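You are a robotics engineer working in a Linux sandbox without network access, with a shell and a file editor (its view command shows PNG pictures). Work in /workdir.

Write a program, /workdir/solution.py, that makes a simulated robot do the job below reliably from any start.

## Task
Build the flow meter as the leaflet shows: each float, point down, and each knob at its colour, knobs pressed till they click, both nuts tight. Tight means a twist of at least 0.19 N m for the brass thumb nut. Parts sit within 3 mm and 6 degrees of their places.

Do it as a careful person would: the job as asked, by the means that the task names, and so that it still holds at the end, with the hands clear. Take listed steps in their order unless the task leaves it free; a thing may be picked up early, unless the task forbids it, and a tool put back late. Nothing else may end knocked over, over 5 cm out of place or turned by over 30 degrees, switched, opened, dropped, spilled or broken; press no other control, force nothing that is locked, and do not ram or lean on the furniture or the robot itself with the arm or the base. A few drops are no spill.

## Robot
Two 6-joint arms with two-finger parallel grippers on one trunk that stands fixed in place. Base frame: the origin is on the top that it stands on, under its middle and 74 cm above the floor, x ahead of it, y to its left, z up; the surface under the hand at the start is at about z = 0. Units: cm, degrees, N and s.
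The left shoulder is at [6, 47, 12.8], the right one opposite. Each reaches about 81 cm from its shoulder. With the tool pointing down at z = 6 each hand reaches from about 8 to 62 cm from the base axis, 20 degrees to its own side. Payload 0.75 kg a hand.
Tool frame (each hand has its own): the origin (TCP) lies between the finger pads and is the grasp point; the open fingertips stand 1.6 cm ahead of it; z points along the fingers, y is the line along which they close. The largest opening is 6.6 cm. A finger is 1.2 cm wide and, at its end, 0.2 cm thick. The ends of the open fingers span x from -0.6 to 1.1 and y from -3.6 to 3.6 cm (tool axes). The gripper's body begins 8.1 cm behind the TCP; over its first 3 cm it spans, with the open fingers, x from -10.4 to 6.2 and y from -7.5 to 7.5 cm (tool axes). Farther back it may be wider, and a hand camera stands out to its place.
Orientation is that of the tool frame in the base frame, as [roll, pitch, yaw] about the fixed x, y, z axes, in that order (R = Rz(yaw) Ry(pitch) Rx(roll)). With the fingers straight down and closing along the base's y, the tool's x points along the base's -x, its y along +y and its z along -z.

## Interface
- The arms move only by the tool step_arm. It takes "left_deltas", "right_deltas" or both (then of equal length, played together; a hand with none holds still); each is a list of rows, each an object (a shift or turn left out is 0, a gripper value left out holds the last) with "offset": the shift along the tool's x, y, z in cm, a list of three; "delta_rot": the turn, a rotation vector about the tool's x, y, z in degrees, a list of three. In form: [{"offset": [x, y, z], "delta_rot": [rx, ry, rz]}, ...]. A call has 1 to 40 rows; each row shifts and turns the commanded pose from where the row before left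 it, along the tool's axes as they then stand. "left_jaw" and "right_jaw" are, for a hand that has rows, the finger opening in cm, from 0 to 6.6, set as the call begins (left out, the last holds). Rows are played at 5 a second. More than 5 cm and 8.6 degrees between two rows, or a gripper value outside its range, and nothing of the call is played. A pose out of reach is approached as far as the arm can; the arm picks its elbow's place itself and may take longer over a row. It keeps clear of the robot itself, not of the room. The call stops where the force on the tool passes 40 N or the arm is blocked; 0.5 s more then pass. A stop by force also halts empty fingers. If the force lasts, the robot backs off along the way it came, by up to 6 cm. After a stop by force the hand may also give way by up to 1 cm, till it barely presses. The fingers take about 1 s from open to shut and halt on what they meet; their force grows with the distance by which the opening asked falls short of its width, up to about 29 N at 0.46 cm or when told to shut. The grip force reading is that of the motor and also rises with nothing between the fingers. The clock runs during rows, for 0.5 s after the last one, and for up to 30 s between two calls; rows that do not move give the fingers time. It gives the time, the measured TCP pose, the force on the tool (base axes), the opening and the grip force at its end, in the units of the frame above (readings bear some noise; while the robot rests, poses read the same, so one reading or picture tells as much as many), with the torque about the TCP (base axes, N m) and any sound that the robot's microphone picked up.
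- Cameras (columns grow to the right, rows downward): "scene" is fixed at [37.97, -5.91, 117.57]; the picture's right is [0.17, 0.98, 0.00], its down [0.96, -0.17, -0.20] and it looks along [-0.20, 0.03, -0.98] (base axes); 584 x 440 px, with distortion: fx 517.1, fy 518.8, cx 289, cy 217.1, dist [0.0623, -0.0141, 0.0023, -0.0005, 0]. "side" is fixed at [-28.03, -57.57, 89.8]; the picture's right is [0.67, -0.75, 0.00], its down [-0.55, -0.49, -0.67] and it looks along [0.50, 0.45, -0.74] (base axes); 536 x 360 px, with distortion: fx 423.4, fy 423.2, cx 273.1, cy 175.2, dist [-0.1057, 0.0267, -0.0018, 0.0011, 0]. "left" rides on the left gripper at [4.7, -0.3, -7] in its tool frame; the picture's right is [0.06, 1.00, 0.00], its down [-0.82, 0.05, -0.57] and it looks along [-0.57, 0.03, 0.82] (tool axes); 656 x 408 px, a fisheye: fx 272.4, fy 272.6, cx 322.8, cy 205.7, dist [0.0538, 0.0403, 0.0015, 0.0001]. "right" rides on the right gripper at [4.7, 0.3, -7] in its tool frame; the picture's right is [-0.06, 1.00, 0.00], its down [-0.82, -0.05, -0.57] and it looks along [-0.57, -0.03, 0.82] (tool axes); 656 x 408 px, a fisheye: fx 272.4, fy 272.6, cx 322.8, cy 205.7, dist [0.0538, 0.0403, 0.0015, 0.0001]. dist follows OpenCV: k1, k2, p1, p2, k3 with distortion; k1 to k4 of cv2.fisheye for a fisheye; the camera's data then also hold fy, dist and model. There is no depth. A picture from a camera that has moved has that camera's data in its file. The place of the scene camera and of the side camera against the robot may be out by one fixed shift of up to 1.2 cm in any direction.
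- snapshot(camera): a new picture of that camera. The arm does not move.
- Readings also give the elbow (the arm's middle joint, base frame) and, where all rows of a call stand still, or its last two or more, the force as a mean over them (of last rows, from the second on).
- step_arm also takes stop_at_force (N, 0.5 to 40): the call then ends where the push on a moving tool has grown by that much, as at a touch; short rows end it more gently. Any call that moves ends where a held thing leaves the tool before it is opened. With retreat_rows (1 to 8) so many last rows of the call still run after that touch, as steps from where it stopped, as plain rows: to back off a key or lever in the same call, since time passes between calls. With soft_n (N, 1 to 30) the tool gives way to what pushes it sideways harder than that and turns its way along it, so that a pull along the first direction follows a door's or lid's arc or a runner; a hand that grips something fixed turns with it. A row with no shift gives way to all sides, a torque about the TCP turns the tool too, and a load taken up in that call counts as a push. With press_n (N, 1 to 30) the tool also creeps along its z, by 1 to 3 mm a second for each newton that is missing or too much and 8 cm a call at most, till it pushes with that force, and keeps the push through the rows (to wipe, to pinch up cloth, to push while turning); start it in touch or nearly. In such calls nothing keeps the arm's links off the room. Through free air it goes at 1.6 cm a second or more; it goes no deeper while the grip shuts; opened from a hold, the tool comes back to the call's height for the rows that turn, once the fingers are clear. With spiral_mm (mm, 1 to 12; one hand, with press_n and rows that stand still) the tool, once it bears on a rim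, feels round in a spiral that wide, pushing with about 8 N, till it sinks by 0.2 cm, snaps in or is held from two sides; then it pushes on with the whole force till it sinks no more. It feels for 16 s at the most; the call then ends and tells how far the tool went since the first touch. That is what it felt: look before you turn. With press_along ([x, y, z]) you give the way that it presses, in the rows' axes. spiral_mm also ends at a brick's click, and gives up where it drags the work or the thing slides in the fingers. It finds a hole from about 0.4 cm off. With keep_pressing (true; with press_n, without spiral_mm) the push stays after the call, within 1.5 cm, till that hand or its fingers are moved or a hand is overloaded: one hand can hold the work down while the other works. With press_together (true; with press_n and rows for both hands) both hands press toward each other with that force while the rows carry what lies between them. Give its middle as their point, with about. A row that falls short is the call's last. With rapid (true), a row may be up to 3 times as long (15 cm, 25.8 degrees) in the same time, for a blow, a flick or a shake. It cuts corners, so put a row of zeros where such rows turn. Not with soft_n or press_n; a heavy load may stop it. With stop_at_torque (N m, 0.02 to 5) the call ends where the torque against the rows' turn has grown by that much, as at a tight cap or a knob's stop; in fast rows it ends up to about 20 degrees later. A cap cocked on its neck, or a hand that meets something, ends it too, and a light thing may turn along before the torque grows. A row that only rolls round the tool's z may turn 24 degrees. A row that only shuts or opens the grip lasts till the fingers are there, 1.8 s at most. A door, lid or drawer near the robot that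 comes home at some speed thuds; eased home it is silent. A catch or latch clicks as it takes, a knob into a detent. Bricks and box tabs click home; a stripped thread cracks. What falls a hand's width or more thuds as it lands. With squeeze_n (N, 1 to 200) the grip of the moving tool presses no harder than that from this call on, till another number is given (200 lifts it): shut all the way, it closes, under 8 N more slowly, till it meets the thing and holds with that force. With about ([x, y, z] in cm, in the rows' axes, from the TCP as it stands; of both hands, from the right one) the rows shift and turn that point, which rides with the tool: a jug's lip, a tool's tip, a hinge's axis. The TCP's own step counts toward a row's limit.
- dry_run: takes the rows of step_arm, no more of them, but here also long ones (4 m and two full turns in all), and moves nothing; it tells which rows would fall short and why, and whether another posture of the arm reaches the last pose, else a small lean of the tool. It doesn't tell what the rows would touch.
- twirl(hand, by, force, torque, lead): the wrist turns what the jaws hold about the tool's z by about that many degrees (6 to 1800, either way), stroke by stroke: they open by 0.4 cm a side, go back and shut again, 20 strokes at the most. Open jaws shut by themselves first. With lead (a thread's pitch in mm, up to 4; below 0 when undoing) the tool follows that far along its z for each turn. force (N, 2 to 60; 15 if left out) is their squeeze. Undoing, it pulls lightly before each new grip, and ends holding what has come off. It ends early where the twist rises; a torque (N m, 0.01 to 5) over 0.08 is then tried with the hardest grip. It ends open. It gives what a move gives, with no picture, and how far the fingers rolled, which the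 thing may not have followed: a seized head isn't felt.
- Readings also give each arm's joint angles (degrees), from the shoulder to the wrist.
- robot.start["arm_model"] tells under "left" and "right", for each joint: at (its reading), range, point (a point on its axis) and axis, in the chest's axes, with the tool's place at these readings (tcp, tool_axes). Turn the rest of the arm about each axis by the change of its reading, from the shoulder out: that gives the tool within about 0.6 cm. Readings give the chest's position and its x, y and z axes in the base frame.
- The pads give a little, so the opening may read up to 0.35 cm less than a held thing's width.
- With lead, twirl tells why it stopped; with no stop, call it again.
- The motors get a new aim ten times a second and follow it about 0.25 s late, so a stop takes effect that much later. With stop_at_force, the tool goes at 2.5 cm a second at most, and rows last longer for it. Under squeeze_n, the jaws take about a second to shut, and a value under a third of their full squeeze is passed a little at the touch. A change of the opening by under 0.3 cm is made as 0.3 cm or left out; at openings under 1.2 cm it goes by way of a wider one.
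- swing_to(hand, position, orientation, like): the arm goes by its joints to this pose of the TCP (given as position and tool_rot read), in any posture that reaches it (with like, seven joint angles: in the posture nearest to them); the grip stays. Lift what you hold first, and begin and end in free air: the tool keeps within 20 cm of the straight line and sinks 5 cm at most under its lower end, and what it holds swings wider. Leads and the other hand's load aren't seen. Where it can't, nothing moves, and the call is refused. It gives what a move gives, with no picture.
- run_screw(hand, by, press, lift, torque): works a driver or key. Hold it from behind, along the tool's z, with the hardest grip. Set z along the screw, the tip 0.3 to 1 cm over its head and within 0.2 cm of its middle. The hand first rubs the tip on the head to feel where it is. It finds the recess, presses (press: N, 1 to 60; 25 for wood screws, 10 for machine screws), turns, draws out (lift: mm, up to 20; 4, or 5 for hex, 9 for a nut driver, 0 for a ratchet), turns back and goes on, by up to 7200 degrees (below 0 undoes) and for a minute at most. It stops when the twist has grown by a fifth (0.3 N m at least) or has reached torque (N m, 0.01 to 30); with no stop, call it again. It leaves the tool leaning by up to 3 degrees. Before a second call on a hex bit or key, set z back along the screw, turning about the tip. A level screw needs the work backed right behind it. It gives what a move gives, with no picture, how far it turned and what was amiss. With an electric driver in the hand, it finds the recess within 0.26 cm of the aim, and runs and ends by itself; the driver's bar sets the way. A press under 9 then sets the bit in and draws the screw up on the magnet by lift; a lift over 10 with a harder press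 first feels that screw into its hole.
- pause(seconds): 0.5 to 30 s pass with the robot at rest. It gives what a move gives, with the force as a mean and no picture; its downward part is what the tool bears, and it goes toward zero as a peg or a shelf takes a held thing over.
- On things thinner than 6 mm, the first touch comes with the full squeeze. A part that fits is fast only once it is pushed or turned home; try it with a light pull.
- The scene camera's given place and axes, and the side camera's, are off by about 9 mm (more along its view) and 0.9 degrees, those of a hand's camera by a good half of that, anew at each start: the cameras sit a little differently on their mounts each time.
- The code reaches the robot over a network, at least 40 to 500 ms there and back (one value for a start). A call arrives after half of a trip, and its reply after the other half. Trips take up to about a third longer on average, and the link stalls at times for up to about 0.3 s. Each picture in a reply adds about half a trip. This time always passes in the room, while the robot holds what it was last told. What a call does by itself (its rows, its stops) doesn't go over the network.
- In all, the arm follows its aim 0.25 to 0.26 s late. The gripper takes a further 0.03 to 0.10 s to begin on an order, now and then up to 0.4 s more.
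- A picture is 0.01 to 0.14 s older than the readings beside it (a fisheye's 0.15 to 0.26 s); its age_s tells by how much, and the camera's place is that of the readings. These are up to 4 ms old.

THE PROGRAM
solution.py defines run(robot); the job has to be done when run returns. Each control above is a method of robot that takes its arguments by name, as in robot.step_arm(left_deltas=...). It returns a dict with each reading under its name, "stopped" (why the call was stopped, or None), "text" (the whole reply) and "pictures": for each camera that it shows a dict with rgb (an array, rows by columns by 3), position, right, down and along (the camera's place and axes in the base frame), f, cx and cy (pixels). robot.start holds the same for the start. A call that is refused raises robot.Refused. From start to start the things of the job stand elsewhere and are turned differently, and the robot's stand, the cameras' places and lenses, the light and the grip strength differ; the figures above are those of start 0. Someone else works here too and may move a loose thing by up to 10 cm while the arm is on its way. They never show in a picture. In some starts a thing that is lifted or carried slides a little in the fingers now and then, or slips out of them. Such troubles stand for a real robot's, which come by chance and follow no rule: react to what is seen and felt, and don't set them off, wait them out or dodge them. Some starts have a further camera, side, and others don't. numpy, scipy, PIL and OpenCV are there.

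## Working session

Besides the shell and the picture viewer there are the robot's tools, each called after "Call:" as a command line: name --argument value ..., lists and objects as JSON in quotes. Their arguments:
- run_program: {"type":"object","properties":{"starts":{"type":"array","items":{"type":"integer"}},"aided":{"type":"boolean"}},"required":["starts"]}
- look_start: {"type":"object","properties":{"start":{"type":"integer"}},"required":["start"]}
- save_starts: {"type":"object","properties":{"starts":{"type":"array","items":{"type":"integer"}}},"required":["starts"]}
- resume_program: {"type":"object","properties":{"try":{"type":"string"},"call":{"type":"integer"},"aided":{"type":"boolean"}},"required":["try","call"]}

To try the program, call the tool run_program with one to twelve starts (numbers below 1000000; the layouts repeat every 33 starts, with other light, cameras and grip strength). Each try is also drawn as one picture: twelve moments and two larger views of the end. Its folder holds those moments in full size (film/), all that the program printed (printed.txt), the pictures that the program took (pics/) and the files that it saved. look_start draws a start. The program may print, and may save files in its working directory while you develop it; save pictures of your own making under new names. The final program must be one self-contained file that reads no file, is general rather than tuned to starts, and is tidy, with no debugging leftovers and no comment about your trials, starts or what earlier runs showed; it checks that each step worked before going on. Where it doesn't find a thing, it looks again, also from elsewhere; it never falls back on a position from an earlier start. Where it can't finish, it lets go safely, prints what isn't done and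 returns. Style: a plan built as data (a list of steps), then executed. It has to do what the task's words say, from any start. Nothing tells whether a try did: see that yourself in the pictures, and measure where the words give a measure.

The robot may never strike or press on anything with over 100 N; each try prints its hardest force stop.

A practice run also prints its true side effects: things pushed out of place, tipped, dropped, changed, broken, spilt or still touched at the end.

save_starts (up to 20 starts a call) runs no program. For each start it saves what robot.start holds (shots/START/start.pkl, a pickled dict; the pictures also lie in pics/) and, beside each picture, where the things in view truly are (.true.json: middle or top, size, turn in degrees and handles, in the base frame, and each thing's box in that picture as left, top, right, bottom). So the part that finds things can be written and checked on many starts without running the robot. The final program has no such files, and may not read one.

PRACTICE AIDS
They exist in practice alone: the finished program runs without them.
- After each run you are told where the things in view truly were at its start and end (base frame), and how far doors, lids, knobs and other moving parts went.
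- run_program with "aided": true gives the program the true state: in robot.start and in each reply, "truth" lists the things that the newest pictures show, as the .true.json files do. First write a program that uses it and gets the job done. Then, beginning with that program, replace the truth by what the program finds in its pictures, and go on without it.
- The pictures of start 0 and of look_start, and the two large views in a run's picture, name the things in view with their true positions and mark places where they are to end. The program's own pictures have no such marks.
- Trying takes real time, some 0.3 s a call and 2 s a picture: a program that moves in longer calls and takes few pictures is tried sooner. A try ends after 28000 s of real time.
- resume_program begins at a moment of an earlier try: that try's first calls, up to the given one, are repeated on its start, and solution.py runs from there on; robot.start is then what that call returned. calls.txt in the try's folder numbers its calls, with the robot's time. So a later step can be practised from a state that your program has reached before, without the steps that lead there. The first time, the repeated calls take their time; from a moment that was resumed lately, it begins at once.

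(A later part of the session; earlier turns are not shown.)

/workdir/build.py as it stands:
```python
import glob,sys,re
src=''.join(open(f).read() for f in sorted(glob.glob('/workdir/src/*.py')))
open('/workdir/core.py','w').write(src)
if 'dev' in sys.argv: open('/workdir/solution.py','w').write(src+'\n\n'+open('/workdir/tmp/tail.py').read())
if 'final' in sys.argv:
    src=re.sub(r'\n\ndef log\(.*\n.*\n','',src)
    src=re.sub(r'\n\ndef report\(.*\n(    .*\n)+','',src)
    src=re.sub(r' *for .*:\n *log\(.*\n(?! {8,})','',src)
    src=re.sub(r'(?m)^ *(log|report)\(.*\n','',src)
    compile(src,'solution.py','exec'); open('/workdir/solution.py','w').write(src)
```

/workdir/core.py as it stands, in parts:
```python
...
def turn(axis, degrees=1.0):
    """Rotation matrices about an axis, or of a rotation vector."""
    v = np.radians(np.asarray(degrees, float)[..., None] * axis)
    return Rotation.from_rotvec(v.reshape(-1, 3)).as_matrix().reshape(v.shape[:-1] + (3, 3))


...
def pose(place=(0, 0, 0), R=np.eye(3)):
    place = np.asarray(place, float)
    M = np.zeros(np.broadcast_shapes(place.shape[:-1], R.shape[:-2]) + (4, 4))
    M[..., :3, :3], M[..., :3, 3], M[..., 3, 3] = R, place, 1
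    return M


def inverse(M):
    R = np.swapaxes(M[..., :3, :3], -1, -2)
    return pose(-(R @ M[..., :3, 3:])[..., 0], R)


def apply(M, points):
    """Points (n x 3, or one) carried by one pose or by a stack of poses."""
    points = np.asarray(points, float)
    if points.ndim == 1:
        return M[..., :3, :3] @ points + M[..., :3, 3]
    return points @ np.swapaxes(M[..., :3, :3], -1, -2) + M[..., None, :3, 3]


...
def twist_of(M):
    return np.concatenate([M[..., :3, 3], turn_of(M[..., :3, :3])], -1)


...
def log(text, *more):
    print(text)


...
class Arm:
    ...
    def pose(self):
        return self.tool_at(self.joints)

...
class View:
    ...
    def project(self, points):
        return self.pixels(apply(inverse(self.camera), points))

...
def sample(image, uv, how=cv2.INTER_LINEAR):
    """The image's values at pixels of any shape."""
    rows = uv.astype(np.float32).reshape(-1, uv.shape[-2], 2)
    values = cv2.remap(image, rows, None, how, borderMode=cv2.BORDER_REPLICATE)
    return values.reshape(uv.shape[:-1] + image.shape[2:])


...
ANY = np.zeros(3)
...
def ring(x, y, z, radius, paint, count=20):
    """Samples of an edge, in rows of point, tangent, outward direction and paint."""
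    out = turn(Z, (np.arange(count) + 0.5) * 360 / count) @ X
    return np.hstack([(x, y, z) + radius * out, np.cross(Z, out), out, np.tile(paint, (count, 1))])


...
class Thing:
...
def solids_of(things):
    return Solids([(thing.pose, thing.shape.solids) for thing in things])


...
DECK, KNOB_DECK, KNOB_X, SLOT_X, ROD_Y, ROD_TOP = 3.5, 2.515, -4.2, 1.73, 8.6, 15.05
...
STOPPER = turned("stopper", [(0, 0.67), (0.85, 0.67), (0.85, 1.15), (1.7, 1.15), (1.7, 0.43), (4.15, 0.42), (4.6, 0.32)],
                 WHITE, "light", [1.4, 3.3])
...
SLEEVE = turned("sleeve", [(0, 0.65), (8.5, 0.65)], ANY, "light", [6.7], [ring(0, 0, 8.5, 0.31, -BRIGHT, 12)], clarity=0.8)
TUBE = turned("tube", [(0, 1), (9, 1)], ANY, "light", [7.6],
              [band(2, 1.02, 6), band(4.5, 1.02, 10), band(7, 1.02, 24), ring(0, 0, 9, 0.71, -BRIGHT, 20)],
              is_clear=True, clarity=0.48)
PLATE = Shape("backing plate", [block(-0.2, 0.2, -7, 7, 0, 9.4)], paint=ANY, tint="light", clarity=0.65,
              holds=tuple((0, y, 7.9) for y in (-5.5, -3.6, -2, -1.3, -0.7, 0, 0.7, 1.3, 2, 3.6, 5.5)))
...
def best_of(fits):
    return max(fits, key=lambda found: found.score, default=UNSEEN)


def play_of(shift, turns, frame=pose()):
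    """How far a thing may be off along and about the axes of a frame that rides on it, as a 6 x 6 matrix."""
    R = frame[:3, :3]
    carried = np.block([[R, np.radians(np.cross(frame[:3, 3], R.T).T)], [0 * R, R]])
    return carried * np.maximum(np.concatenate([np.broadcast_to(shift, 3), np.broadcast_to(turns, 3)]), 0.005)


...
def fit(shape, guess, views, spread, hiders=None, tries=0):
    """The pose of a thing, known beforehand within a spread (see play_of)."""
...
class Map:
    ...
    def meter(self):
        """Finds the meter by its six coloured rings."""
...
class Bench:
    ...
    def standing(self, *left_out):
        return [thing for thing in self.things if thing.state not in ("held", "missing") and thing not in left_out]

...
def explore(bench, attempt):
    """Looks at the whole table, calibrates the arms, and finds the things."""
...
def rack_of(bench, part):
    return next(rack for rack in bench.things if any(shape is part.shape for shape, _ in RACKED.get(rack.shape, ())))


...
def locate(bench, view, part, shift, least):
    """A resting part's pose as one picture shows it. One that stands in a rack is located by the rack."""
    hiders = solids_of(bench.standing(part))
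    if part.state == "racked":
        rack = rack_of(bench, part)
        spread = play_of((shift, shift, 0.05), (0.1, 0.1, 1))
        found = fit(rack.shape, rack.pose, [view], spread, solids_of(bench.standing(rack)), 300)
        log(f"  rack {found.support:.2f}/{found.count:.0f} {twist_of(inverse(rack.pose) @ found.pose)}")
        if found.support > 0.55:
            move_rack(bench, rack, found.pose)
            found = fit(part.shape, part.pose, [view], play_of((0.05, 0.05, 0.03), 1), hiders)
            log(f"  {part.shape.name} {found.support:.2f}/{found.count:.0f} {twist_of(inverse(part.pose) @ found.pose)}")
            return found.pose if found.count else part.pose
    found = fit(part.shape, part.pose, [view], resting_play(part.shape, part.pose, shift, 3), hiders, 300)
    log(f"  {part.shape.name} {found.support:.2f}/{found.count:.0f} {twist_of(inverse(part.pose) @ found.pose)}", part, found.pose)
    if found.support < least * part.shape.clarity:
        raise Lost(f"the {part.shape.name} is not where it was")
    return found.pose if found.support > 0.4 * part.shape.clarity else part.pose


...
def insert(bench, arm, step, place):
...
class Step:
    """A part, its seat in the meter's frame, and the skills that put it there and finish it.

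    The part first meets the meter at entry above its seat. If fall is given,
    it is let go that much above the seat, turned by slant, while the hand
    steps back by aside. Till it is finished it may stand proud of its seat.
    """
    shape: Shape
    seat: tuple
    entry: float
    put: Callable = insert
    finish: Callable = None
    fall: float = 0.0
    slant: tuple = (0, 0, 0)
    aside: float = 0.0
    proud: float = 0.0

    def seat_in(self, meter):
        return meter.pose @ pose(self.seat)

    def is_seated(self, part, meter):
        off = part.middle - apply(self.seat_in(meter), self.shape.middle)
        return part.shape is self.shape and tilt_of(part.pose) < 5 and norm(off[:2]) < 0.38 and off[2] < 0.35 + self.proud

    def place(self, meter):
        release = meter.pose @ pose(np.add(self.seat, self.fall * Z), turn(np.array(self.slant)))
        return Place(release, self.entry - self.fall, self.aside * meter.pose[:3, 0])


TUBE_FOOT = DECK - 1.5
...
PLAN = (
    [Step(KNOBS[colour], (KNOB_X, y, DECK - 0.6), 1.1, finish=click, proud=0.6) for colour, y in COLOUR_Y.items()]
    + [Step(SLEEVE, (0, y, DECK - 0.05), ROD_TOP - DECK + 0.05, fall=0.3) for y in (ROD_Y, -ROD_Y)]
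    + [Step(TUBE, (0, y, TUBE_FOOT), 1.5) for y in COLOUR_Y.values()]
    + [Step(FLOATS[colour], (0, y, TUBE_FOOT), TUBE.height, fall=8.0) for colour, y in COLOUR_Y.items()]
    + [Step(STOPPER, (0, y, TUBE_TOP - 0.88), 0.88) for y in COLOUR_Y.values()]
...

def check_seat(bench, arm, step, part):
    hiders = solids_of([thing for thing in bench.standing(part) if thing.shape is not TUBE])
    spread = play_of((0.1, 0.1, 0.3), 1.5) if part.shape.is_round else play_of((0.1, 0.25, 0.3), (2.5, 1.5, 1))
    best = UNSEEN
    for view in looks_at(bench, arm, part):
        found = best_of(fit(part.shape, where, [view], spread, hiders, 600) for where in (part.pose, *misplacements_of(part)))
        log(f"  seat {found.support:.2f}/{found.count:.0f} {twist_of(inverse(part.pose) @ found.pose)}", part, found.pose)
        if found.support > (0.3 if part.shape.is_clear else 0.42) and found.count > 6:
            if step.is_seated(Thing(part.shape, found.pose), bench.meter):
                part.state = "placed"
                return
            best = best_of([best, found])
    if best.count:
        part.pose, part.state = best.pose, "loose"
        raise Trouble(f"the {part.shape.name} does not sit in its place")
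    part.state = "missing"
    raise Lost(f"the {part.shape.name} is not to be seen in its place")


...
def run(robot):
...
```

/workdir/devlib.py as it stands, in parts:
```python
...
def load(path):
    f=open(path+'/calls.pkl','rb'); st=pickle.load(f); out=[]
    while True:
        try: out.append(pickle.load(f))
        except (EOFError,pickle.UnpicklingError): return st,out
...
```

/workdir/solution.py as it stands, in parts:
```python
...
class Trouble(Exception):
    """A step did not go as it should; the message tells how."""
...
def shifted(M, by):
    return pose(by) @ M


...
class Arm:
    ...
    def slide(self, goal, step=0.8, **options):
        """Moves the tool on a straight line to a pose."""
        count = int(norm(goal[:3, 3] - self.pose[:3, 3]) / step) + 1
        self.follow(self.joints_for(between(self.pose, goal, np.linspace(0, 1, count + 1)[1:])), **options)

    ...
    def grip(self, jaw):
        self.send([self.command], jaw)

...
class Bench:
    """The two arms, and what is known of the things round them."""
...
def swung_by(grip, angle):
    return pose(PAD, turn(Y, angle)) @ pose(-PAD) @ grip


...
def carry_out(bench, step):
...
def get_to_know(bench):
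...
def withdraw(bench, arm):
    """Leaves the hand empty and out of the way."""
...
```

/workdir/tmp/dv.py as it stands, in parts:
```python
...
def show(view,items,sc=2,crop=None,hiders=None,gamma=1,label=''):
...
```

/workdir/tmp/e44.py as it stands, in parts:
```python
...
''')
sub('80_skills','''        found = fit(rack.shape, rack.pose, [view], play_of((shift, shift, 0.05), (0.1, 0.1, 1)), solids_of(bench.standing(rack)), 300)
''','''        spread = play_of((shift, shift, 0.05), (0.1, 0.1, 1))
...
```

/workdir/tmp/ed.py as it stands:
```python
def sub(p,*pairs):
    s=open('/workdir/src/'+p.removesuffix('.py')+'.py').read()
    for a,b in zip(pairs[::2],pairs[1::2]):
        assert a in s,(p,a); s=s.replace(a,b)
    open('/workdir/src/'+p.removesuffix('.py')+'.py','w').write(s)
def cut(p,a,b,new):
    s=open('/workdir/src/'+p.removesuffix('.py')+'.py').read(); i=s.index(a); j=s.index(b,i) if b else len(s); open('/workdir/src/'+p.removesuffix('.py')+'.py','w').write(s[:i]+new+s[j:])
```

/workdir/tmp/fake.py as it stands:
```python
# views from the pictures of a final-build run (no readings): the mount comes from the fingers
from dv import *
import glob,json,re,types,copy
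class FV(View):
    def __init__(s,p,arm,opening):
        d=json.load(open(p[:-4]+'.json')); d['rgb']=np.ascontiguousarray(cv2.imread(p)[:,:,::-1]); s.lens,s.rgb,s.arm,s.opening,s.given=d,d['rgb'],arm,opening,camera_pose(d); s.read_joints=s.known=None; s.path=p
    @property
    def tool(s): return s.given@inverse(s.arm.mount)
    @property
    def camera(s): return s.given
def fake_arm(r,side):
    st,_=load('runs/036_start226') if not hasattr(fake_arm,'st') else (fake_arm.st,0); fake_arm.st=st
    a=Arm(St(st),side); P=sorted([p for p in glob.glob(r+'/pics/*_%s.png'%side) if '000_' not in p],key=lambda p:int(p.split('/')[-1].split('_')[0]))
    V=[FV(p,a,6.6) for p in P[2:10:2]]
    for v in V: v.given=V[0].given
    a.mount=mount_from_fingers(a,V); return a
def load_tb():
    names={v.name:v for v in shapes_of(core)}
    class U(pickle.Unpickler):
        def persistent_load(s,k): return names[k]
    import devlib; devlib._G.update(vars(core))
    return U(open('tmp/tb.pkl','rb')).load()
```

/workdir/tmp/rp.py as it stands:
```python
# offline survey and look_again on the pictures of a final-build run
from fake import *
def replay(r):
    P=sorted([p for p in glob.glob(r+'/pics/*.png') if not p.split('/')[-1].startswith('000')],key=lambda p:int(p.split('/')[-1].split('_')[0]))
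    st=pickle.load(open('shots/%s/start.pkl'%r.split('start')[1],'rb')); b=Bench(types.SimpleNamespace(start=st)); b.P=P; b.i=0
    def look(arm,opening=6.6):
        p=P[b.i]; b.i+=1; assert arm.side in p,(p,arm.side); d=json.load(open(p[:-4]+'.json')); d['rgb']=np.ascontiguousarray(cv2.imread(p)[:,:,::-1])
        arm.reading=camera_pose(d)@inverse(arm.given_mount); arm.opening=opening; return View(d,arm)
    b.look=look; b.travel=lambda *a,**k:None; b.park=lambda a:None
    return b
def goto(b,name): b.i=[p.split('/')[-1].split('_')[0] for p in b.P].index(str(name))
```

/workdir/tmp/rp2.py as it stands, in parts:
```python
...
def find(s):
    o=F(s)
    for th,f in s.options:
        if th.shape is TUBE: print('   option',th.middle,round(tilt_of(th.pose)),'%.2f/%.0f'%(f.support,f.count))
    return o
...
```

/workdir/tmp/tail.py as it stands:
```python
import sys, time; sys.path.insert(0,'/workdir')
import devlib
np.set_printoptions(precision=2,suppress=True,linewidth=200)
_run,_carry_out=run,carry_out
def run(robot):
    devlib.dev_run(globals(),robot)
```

```bash
cd /workdir && python3 - <<'E'
import sys; sys.path.insert(0,'tmp')
from ed import *
sub('90_plan','''    steps back by aside. Till it is finished it may stand proud of its seat.
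''','''    steps back by aside. Till it is finished it may stand proud of its seat,
    where at least the share shown of its edges has to be seen.
''','''    proud: float = 0.0
''','''    proud: float = 0.0
    shown: float = 0.42
''','ROD_TOP - DECK + 0.05, fall=0.3)','ROD_TOP - DECK + 0.05, fall=0.3, shown=0.55)','(0, y, TUBE_FOOT), 1.5)','(0, y, TUBE_FOOT), 1.5, shown=0.3)')
sub('95_run','''def check_seat(''','''def socket_is_bare(view, tube):
    """Whether a tube's socket looks as dark, beside the deck, as it does with no glass before it."""
    rings = [apply(tube.pose, ring(0, 0, DECK - TUBE_FOOT, radius, ANY)[:, :3]) for radius in (0.7, 1.7)]
    within, around = np.median(sample(view.blurred, view.project(np.array(rings))).mean(-1), axis=1)
    return within < 0.39 * around


def check_seat(''','''        if found.support > (0.3 if part.shape.is_clear else 0.42) and found.count > 6:
''','''        if found.support > step.shown and found.count > 6 and not (part.shape is TUBE and socket_is_bare(view, part)):
''')
E
python3 build.py; cat > tmp/tb6.py <<'E'
from fake import *
D=load_tb(); R=np.load('tmp/tb3.npy'); V={(v.call,int(v.run[:3]),int(v.run.split('start')[1])):(v,m) for v,m,t in D}
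o=[]
for row in R:
    v,m=V[tuple(row[8:11].astype(int))]; o.append(socket_is_bare(v,Thing(TUBE,m@pose(PLAN[5+int(row[11])].seat))))
o=np.array(o); acc=(R[:,3]>.3)&(R[:,4]>6)&(R[:,5]>0)&~o
for nm,s in (('empty',R[:,0]==0),('tube',R[:,0]==1),('check',R[:,1]==1)): print(nm,s.sum(),'accepted',acc[s].sum(),'bare',o[s].sum())
print(R[(R[:,0]==0)&acc].round(2))
E
python3 tmp/tb6.py
python3 - <<'E'
import glob,re,cv2,numpy as np
r='/workdir/runs/039_start362'
calls=[l.split() for l in open(r+'/calls.txt')]
snaps=[(int(c[0]),float(c[1])) for c in calls if c[3]=='snapshot']
pics=sorted([p for p in glob.glob(r+'/pics/*.png') if not p.split('/')[-1].startswith('000')],key=lambda p:int(p.split('/')[-1].split('_')[0]))
print(' '.join('%d:%.0f:%s'%(s[0],s[1],p.split('/')[-1][:-4]) for s,p in zip(snaps,pics) if 900<s[1]<1250))
E
```

```text
empty 472 accepted 17 bare 381
tube 285 accepted 284 bare 0
check 95 accepted 95 bare 0
[[  0.     0.    44.74   0.45   7.71   1.    -0.23    nan 220.    33.    84.     2.  ]
 [  0.     0.    32.3    0.46   6.49   1.     0.06    nan 122.    33.    95.     0.  ]
 [  0.     0.    34.81   0.77   6.17   1.    -0.02    nan 125.    33.    95.     0.  ]
 [  0.     0.    38.37   0.34   9.07   1.    -0.31   0.22 135.    35.   168.     0.  ]
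 [  0.     0.    45.23   0.42   8.86   1.    -0.32    nan 211.    35.   174.     2.  ]
 [  0.     0.    42.77   0.53   6.34   1.    -0.2     nan 218.    35.   190.     2.  ]
 [  0.     0.    36.9    0.41   8.53   1.    -0.22    nan 244.    35.   193.     2.  ]
 [  0.     0.    45.5    0.45   6.24   1.    -0.26    nan 203.    35.   194.     2.  ]
 [  0.     0.    43.15   0.45   7.26   1.    -0.03    nan 203.    35.   197.     2.  ]
 [  0.     0.    37.94   0.32   7.78   1.    -0.15   0.17 239.    36.   201.     2.  ]
 [  0.     0.    44.     0.35   6.22   1.    -0.32    nan 242.    36.   201.     2.  ]
 [  0.     0.    45.32   0.38   6.53   1.    -0.61    nan 256.    36.   201.     2.  ]
 [  0.     0.    41.48   0.41   7.43   1.     0.01   0.18 284.    36.   201.     2.  ]
 [  0.     0.    47.56   0.39   6.2    1.    -0.31    nan 209.    36.   220.     2.  ]
 [  0.     0.    44.06   0.35   7.43   1.    -0.31   0.14 244.    36.   220.     2.  ]
 [  0.     0.    43.14   0.46   6.9    1.    -0.3     nan 216.    36.   228.     2.  ]
 [  0.     0.    43.32   0.53   6.36   1.    -0.31    nan 236.    36.   228.     2.  ]]
532:901:583_right 539:910:590_right 543:915:594_right 546:922:598_right 549:926:601_right 560:940:612_right 564:953:616_right 577:983:630_right 590:1012:643_right 594:1017:647_right 598:1022:651_right 602:1037:656_left 604:1038:658_left 607:1042:661_left 615:1052:669_left 619:1057:673_left 624:1076:678_right 629:1082:683_right 633:1088:687_right 636:1095:691_right 639:1098:694_right 649:1124:704_left 653:1129:708_left 657:1134:712_left 660:1140:715_left 663:1143:718_left 673:1156:729_left 677:1164:733_left 681:1170:737_left 685:1175:741_left 688:1182:744_left 691:1185:747_left 701:1198:757_left 704:1207:760_left
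```

View /workdir/runs/039_start362/film.png

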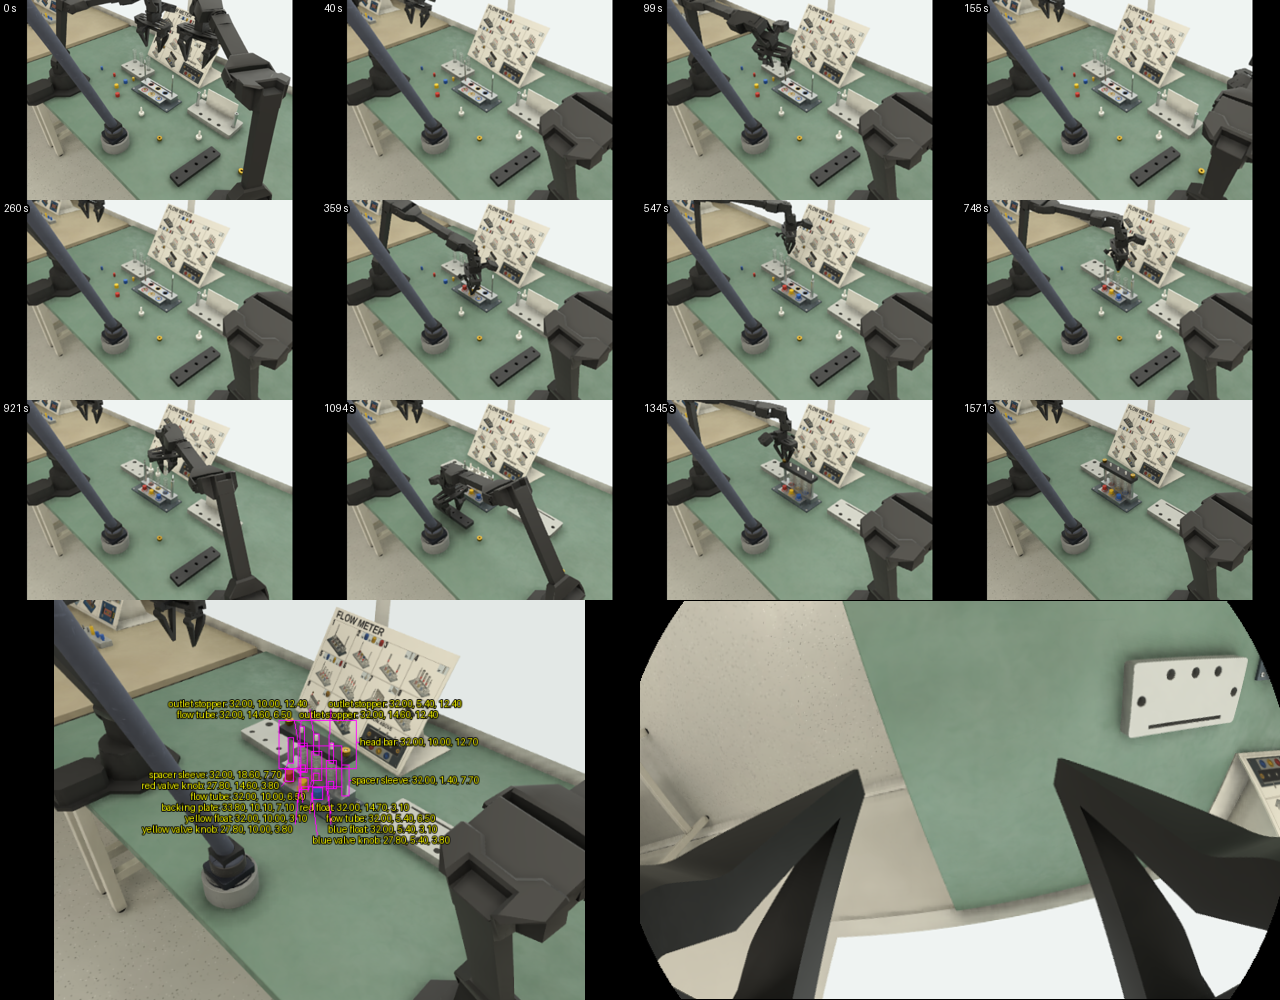

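```bash
cd /workdir && for r in runs/03[3-6]_*; do awk '/STEP /{k=$4} / seat /{print k,$4}' $r/log.txt; done | python3 -c "
import sys,collections,numpy as np
D=collections.defaultdict(list)
for l in sys.stdin:
    k,s=l.split(); k=int(k)
    if float(s.split('/')[0])>.42: D['knob' if k<3 else 'sleeve' if k<5 else 'tube' if k<8 else 'float' if k<11 else 'stopper' if k<14 else 'plate' if k==14 else 'bar' if k==15 else 'nut'].append(float(s.split('/')[1]))
for k,v in D.items(): print(k,len(v),np.percentile(v,[0,2,5,10,25,50]).round(0))"
sed -n 560,598p runs/039_start362/calls.txt | tr '\n' ';'; python3 - <<'E'
import cv2,numpy as np,json
r='runs/039_start362/pics/'
N=('616','630','643','647')
for p in N: d=json.load(open(r+p+'_right.json')); print(p,d['position'],d['along'],d['right'])
ims=[cv2.putText(cv2.imread(r+p+'_right.png'),p,(5,20),0,.7,(0,255,255),2) for p in N]
cv2.imwrite('tmp/o.png',np.vstack([np.hstack(ims[i:i+2]) for i in range(0,len(ims),2)]))
E
```

```text
knob 141 [19. 30. 31. 32. 33. 35.]
sleeve 92 [15. 31. 38. 42. 49. 52.]
tube 123 [62. 66. 67. 67. 71. 75.]
float 128 [ 9.  9. 10. 10. 12. 13.]
stopper 127 [20. 28. 29. 31. 34. 41.]
plate 49 [33. 34. 36. 40. 44. 56.]
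bar 49 [60. 61. 61. 63. 68. 70.]
nut 82 [35. 56. 67. 67. 70. 76.]
560 940.5 s snapshot;561 946.0 s dry_run;562 951.2 s step_arm;563 952.4 s pause;564 952.7 s snapshot;565 954.6 s step_arm;566 956.0 s step_arm;567 957.3 s step_arm;568 958.7 s step_arm;569 959.9 s pause;570 960.9 s step_arm;571 962.1 s pause;572 963.3 s step_arm;573 968.9 s dry_run;574 977.7 s step_arm;575 981.4 s step_arm;576 982.7 s pause;577 982.9 s snapshot;578 985.0 s step_arm;579 986.4 s step_arm;580 987.7 s step_arm;581 989.1 s step_arm;582 990.3 s pause;583 991.3 s step_arm;584 992.5 s pause;585 993.7 s step_arm;586 998.6 s dry_run;587 1007.4 s step_arm;588 1010.9 s step_arm;589 1012.1 s pause;590 1012.4 s snapshot;591 1014.2 s step_arm;592 1015.7 s step_arm;593 1017.0 s pause;594 1017.2 s snapshot;595 1018.6 s step_arm;596 1020.8 s step_arm;597 1022.0 s pause;598 1022.2 s snapshot;616 [39.15, -28.22, 17.96] [0.0575, 0.9127, -0.4046] [-0.998, 0.0623, -0.0014]
630 [40.08, -7.06, 17.72] [0.0073, -0.9345, -0.3557] [0.9957, -0.0258, 0.0882]
643 [38.98, -28.24, 17.18] [0.0483, 0.9085, -0.4149] [-0.998, 0.0607, 0.0167]
647 [39.52, -28.14, 12.81] [0.0222, 0.9096, -0.4149] [-0.9997, 0.0248, 0.0011]
```

View /workdir/tmp/o.png

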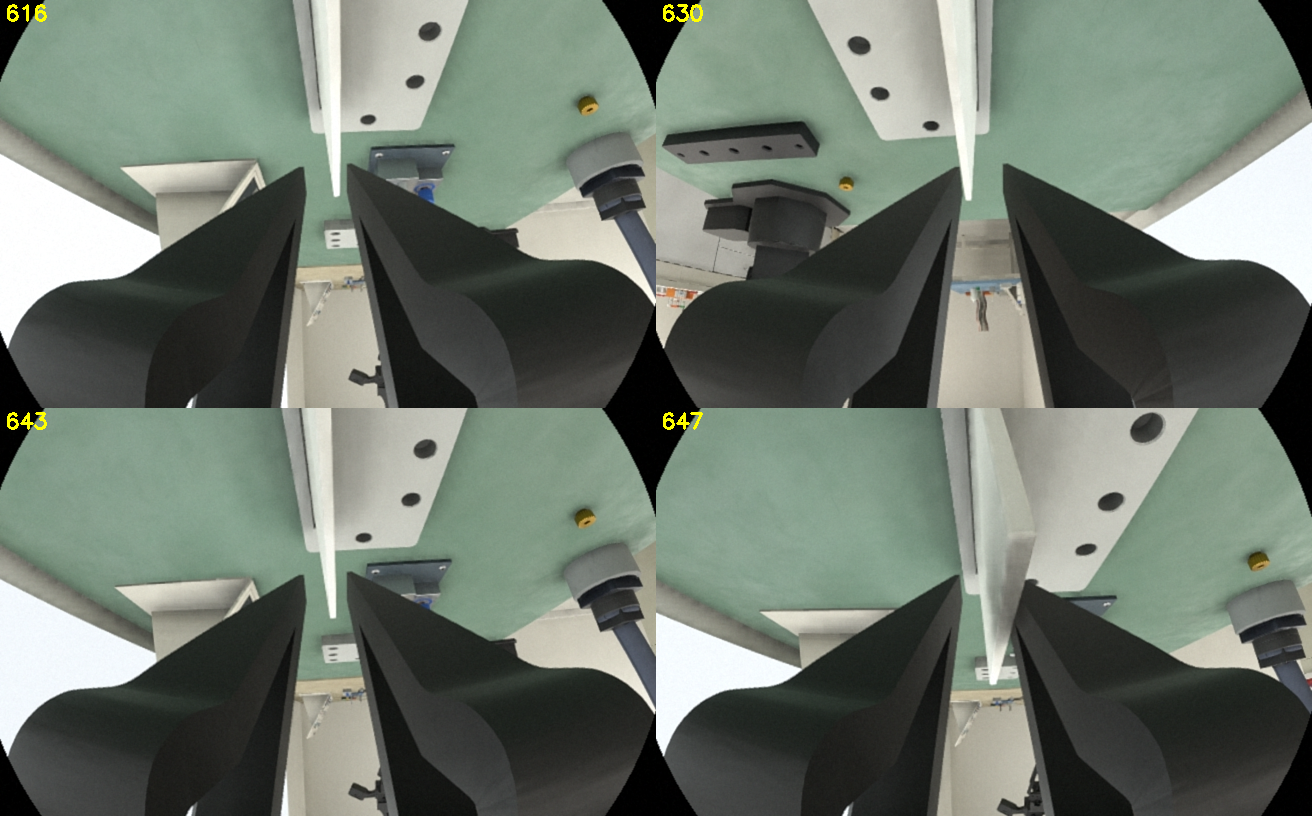

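```bash
cd /workdir && cat > tmp/rp3.py <<'E'
from rp import *
core.log=lambda t,*a:print(t) if 'stock' not in t else None
b=replay('runs/039_start362'); explore(b,0); print(b.meter.pose[:3,3])
P=next(p for p in b.things if p.shape is PLATE); rack=rack_of(b,P)
for p in b.things:
    if p.shape is SLEEVE or p.shape is STOPPER: p.state='missing'
ims=[]
for k in (616,630,643,647):
    goto(b,k); v=b.look(b.arms[1],1.8); w=locate(b,v,P,.3,.45)
    fs=[fit(PLATE,P.pose@pose(R=turn(Y,l)),[v],play_of((.05,.05,.03),(.3,2,.5)),solids_of(b.standing(P)),300) for l in(-6,-3,0,3,6)]
    print(k,[('%.2f/%.0f'%(f.support,f.count),twist_of(inverse(P.pose)@f.pose)[[0,4]].round(2).tolist()) for f in fs])
    ims.append(show(v,[(PLATE,w),(PLATE,best_of(fs).pose)],2,(200,330)))
cv2.imwrite('tmp/o.png',np.hstack(ims))
E
python3 tmp/rp3.py; grep -h -A3 "backing plate .* cost" runs/03[356]_*/log.txt | grep "  backing plate " | cut -c12-90 | head -60 | awk '{print}' | sort -k3 | head -70
```

```text
[32.37  9.81  0.03]
  rack 0.93/72 [ 0.01  0.02  0.01  0.01  0.   -0.17]
  backing plate 0.46/31 [-0.01  0.    0.   -0.09  0.27  2.03]
616 [('0.82/56', [0.03, -4.12]), ('0.81/56', [0.02, -4.08]), ('0.81/56', [0.02, -4.03]), ('0.81/56', [0.01, -3.98]), ('0.51/27', [-0.03, -1.34])]
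  rack 0.92/73 [-0.04  0.06 -0.01  0.01  0.01 -0.23]
  backing plate 0.22/12 [-0.01  0.   -0.    0.   -0.53  0.01]
630 [('0.78/54', [0.03, -4.19]), ('0.77/53', [0.03, -4.14]), ('0.77/53', [0.02, -4.08]), ('0.76/52', [0.01, -4.03]), ('0.39/27', [-0.04, -1.29])]
  rack 0.94/75 [ 0.05 -0.07  0.03  0.01  0.01  0.18]
  backing plate 0.52/37 [-0.03  0.    0.    0.03 -0.29  1.6 ]
643 [('0.72/51', [0.04, -4.37]), ('0.71/51', [0.03, -4.32]), ('0.71/50', [0.02, -4.26]), ('0.70/50', [0.01, -4.2]), ('0.49/35', [-0.05, -0.12])]
  rack 0.86/80 [ 0.   -0.    0.    0.02  0.01  0.1 ]
  backing plate 0.31/21 [ 0.01  0.   -0.   -0.27  0.77 -1.17]
647 [('0.75/63', [0.04, -3.4]), ('0.75/63', [0.03, -3.37]), ('0.75/63', [0.03, -3.34]), ('0.74/63', [0.02, -3.31]), ('0.34/29', [-0.02, 0.74])]
  backing plate 0.26/14 [-0.03 -0.02  0.02  0.   -0.29 -1.17]
  backing plate 0.40/30 [ 0.01  0.    0.   -0.28  0.53 -0.18]
  backing plate 0.62/36 [ 0.04  0.02  0.    0.03 -0.22 -0.3 ] | err [ 0.11 -0.0
  backing plate 0.62/73 [-0.44  0.23 -0.    0.   -0.02  0.31] | err [ 0.04 -2.4
  backing plate 0.64/36 [-0.02 -0.   -0.   -0.   -0.01 -0.06] | err [ 0.06 -2.4
  backing plate 0.68/35 [-0.   -0.    0.01 -0.02 -0.   -0.06] | err [ 0.05 -2.1
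  backing plate 0.75/78 [-0.07  0.02 -0.01 -0.17  0.31  0.2 ]
  backing plate 0.77/52 [-0.03 -0.04 -0.01  0.02  0.18 -0.23]
  backing plate 0.77/80 [-0.01  0.01  0.   -0.21  0.02 -0.04]
  backing plate 0.78/82 [-0.02  0.01  0.   -0.09  0.19 -0.05]
  backing plate 0.79/45 [0.   0.   0.   0.01 0.31 0.03]
  backing plate 0.80/54 [-0.01  0.    0.    0.03  0.5   0.08]
  backing plate 0.80/84 [-0.01 -0.01  0.02 -0.25 -0.17  0.11]
  backing plate 0.81/53 [-0.02  0.01  0.03  0.12  0.   -0.16]
  backing plate 0.82/48 [-0.13 -0.06 -0.02 -0.06  0.36 -0.28]
  backing plate 0.82/52 [ 0.01  0.01  0.   -0.03  0.11 -0.08]
  backing plate 0.82/57 [ 0.03  0.    0.01  0.07 -0.03 -0.1 ]
  backing plate 0.82/85 [-0.01  0.01 -0.   -0.2  -0.02 -0.  ]
  backing plate 0.83/46 [-0.02 -0.    0.   -0.01 -0.    0.14] | err [ 0.04 -2.1
  backing plate 0.83/49 [ 0.01  0.    0.    0.01  0.41 -0.08]
  backing plate 0.84/51 [ 0.01  0.    0.   -0.05  0.15 -0.01]
  backing plate 0.84/54 [ 0.01 -0.    0.    0.01  0.09 -0.2 ]
  backing plate 0.84/58 [ 0.01  0.    0.    0.19  0.09 -0.02]
  backing plate 0.87/68 [-0.    0.01  0.   -0.29  0.04  0.01]
  backing plate 0.87/91 [ 0.01  0.01  0.   -0.23 -0.06 -0.1 ]
  backing plate 0.91/53 [-0.06 -0.1  -0.01 -0.    0.29 -0.49] | err [ 0.13 -0.0
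  backing plate 0.91/95 [ 0.    0.02  0.   -0.04 -0.02  0.04]
  backing plate 0.91/95 [ 0.01  0.02  0.   -0.06 -0.12  0.06]
  backing plate 0.92/58 [ 0.01  0.    0.   -0.08  0.03 -0.09]
  backing plate 0.92/58 [ 0.02  0.    0.   -0.07 -0.27 -0.09]
  backing plate 0.92/58 [-0.   -0.05  0.03  0.13 -0.07 -0.52]
  backing plate 0.93/36 [ 0.01  0.01  0.   -0.07  0.36 -0.03]
  backing plate 0.93/39 [-0.02 -0.06 -0.01  0.16 -0.14 -0.52]
  backing plate 0.93/49 [ 0.    0.    0.    0.25  0.07 -0.01]
  backing plate 0.93/75 [-0.01  0.    0.   -0.29  0.03  0.06]
  backing plate 0.93/82 [-0.08 -0.04  0.02 -0.54  0.01 -0.63]
  backing plate 0.94/45 [-0.    0.    0.    0.1  -0.2  -0.11]
  backing plate 0.94/46 [ 0.    0.    0.    0.2   0.02 -0.04]
  backing plate 0.94/52 [-0.05 -0.09  0.01  0.14  0.09 -0.2 ]
  backing plate 0.96/43 [ 0.    0.01  0.   -0.28  0.12 -0.05]
  backing plate 0.96/49 [-0.03 -0.08  0.    0.08  0.04 -0.48]
```

View /workdir/tmp/o.png

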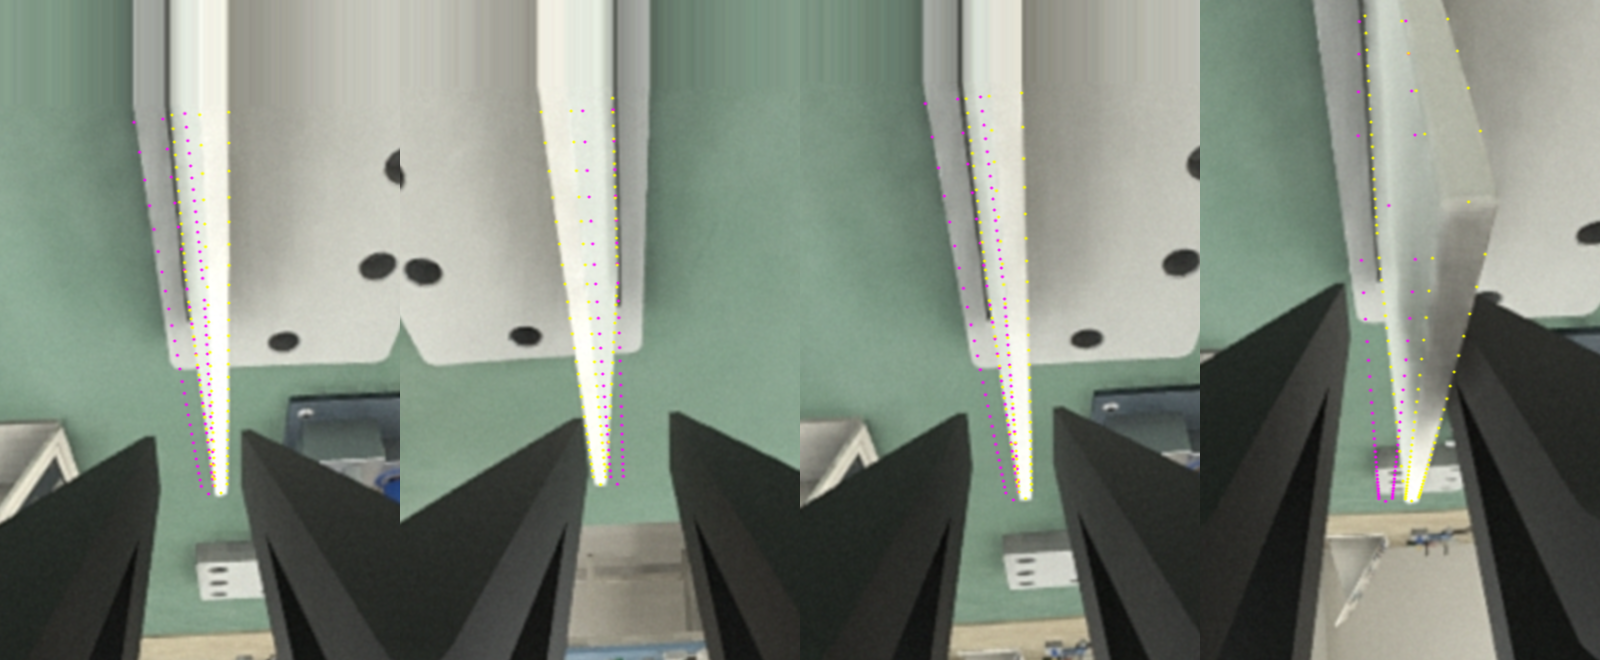

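```bash
cd /workdir && python3 - <<'E'
import sys; sys.path.insert(0,'tmp')
from ed import *
sub('80_skills','''            found = fit(part.shape, part.pose, [view], play_of((0.05, 0.05, 0.03), 1), hiders)
''','''            leans = (0, -4, 4) if part.shape is PLATE else (0,)  # it may have tipped over in its slot
            found = best_of(fit(part.shape, part.pose @ pose(R=turn(Y, lean)), [view], play_of((0.05, 0.05, 0.03), 1), hiders)
                            for lean in leans)
''')
sub('95_run','''        if found.support > step.shown and found.count > 6 and not (part.shape is TUBE and socket_is_bare(view, part)):
''','''        is_shown = found.support > step.shown and found.count > max(6, 2.5 * part.shape.height)
        if is_shown and not (part.shape is TUBE and socket_is_bare(view, part)):
''')
E
python3 build.py; python3 tmp/rp3.py | grep -v "^6"; cat tmp/tail.py; cat tmp/slip_tail.py; cat tmp/judge.py | head -40
```

```text
[32.37  9.81  0.03]
  rack 0.93/72 [ 0.01  0.02  0.01  0.01  0.   -0.17]
  backing plate 0.81/54 [ 0.02  0.    0.    0.38 -4.06 -0.19]
  rack 0.92/73 [-0.04  0.06 -0.01  0.01  0.01 -0.23]
  backing plate 0.78/54 [ 0.02 -0.01  0.   -0.55 -4.12  0.05]
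  rack 0.94/75 [ 0.05 -0.07  0.03  0.01  0.01  0.18]
  backing plate 0.74/51 [ 0.03  0.    0.01  0.51 -4.3  -0.05]
  rack 0.86/80 [ 0.   -0.    0.    0.02  0.01  0.1 ]
  backing plate 0.76/64 [ 0.04  0.02  0.01 -0.2  -3.4  -0.01]
import sys, time; sys.path.insert(0,'/workdir')
import devlib
np.set_printoptions(precision=2,suppress=True,linewidth=200)
_run,_carry_out=run,carry_out
def run(robot):
    devlib.dev_run(globals(),robot)
KINDS=[(0,5,11),(1,8,16),(2,3,9),(4,10,17),(6,12,16),(7,8,13),(0,9,17),(3,6,15),(1,10,11),(2,4,7),(5,9,16),(8,12,14)]
def _slips(rec):
    import os,re
    G=globals(); n=int(re.search(r'start(\d+)',os.getcwd()).group(1)); todo=set(DROPS.get(n,())); rng=np.random.default_rng(n); now=[0]
    bench=Bench(rec); get_to_know(bench); _pick=pick
    def pick2(bench,move):
        _pick(bench,move)
        if now[0] not in todo: return
        todo.discard(now[0]); arm=move.arm; part=move.part
        if rng.random()<.6:
            arm.slide(shifted(arm.pose,-rng.uniform(0,2)*Z)); path=arm.divide([arm.joints,raised(arm,arm.pose,1)],1,3)
        else:
            way=bench.space(arm,bench.balls(arm),added=[bench.unseen]).route(arm.joints,raised(arm,over(arm,move.place.pose,0),move.place.entry+2.5))
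            path=arm.divide([arm.joints,*way],3.5,6.5,True); k=int(rng.uniform(.05,.6)*len(path))+1
            arm.follow(path[:k]); path=path[k:k+2]
        at=apply(arm.pose@arm.load.pose,part.shape.middle)
        arm.play(path+arm.sag,min(arm.opening+.6,6.6),stop_at_force=40); arm.rest(1); arm.grip(0)
        log(f'DROP {part.shape.name} at {at} {arm.sounds}'); raise Trouble('injected slip')
    G['pick']=pick2; skip=set()
    for k,step in enumerate(PLAN):
        if k in skip: continue
        now[0]=k
        try: carry_out(bench,step)
        except Trouble as t:
            log(f'FAIL {k} {t}'); print('FAIL',k); withdraw(bench)
            if k in (3,4,15): break
            skip|={k+3,k+6} if k in (5,6,7) else {18} if k==14 else set()
            for p in bench.things:
                if p.state=='missing': p.state='held'
    withdraw(bench)
DROPS=dict(zip(STARTS,KINDS))
_run=_slips
import sys,glob,pickle,numpy as np
sys.path.insert(0,'/workdir')
import devlib
for r in sorted(glob.glob('runs/%s_*'%sys.argv[1])):
    st,calls=devlib.load(r)
    last={}
    for i,(n,k,rep) in enumerate(calls):
        if isinstance(rep,dict) and rep.get('truth'):
            for t in rep['truth']:
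                if any(w in t['name'] for w in ('nut','float')):
                    key=t['name'] if 'float' in t['name'] else (t['name'],round(t['centre'][1]) if t['centre'][2]>13 else None)
                    last[key]=(i,t)
    print(r)
    for k,(i,t) in last.items():
        if isinstance(k,tuple) and k[1] is None: continue
        print('   ',i,t['name'],t['centre'],{a:b for a,b in t.items() if a not in('name','centre','box','size','handles')})
```

```bash
cd /workdir && cat > tmp/inj_tail.py <<'E'
def _inject(rec):
    import os,re
    G=globals(); n=int(re.search(r'start(\d+)',os.getcwd()).group(1)); todo={7 if n==357 else 5+n%3,14}; now=[0]; blind=[False]
    bench=Bench(rec); get_to_know(bench); _pick,_sight,_let,_draw=pick,sight_load,let_go,draw_from_foot
    def pick2(bench,move):
        _pick(bench,move)
        if now[0] in todo and move.part.shape is TUBE and move.is_final:
            todo.discard(now[0]); load=move.arm.load; load.pose=swung_by(load.pose,-30); blind[0]=True; log('INJECT false pose')
    def sight2(*a):
        if not blind[0]: _sight(*a)
    def let2(*a):
        blind[0]=False; _let(*a)
    def draw2(arm):
        part=arm.load.part
        if part.shape is PLATE and 14 in todo:
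            todo.discard(14); arm.slide(shifted(arm.pose,(.55 if n%4>1 else -.55)*part.pose[:3,0]),step=.1); arm.grip(1.6); part.state,arm.load='racked',None
            arm.slide(shifted(arm.pose,4*Z)); raise Trouble('injected lean')
        _draw(arm)
    _recover=recover
    def recover2(*a):
        blind[0]=False; return _recover(*a)
    G.update(pick=pick2,sight_load=sight2,let_go=let2,draw_from_foot=draw2,recover=recover2)
    try:
        for k,step in enumerate(PLAN[:16]):
            now[0]=k; carry_out(bench,step)
    except Trouble as t: print('FAIL',now[0],t)
    for a in bench.arms: withdraw(bench,a)
_run=_inject
E
python3 build.py dev && cat tmp/inj_tail.py >> solution.py
```

```text
(no output)
```

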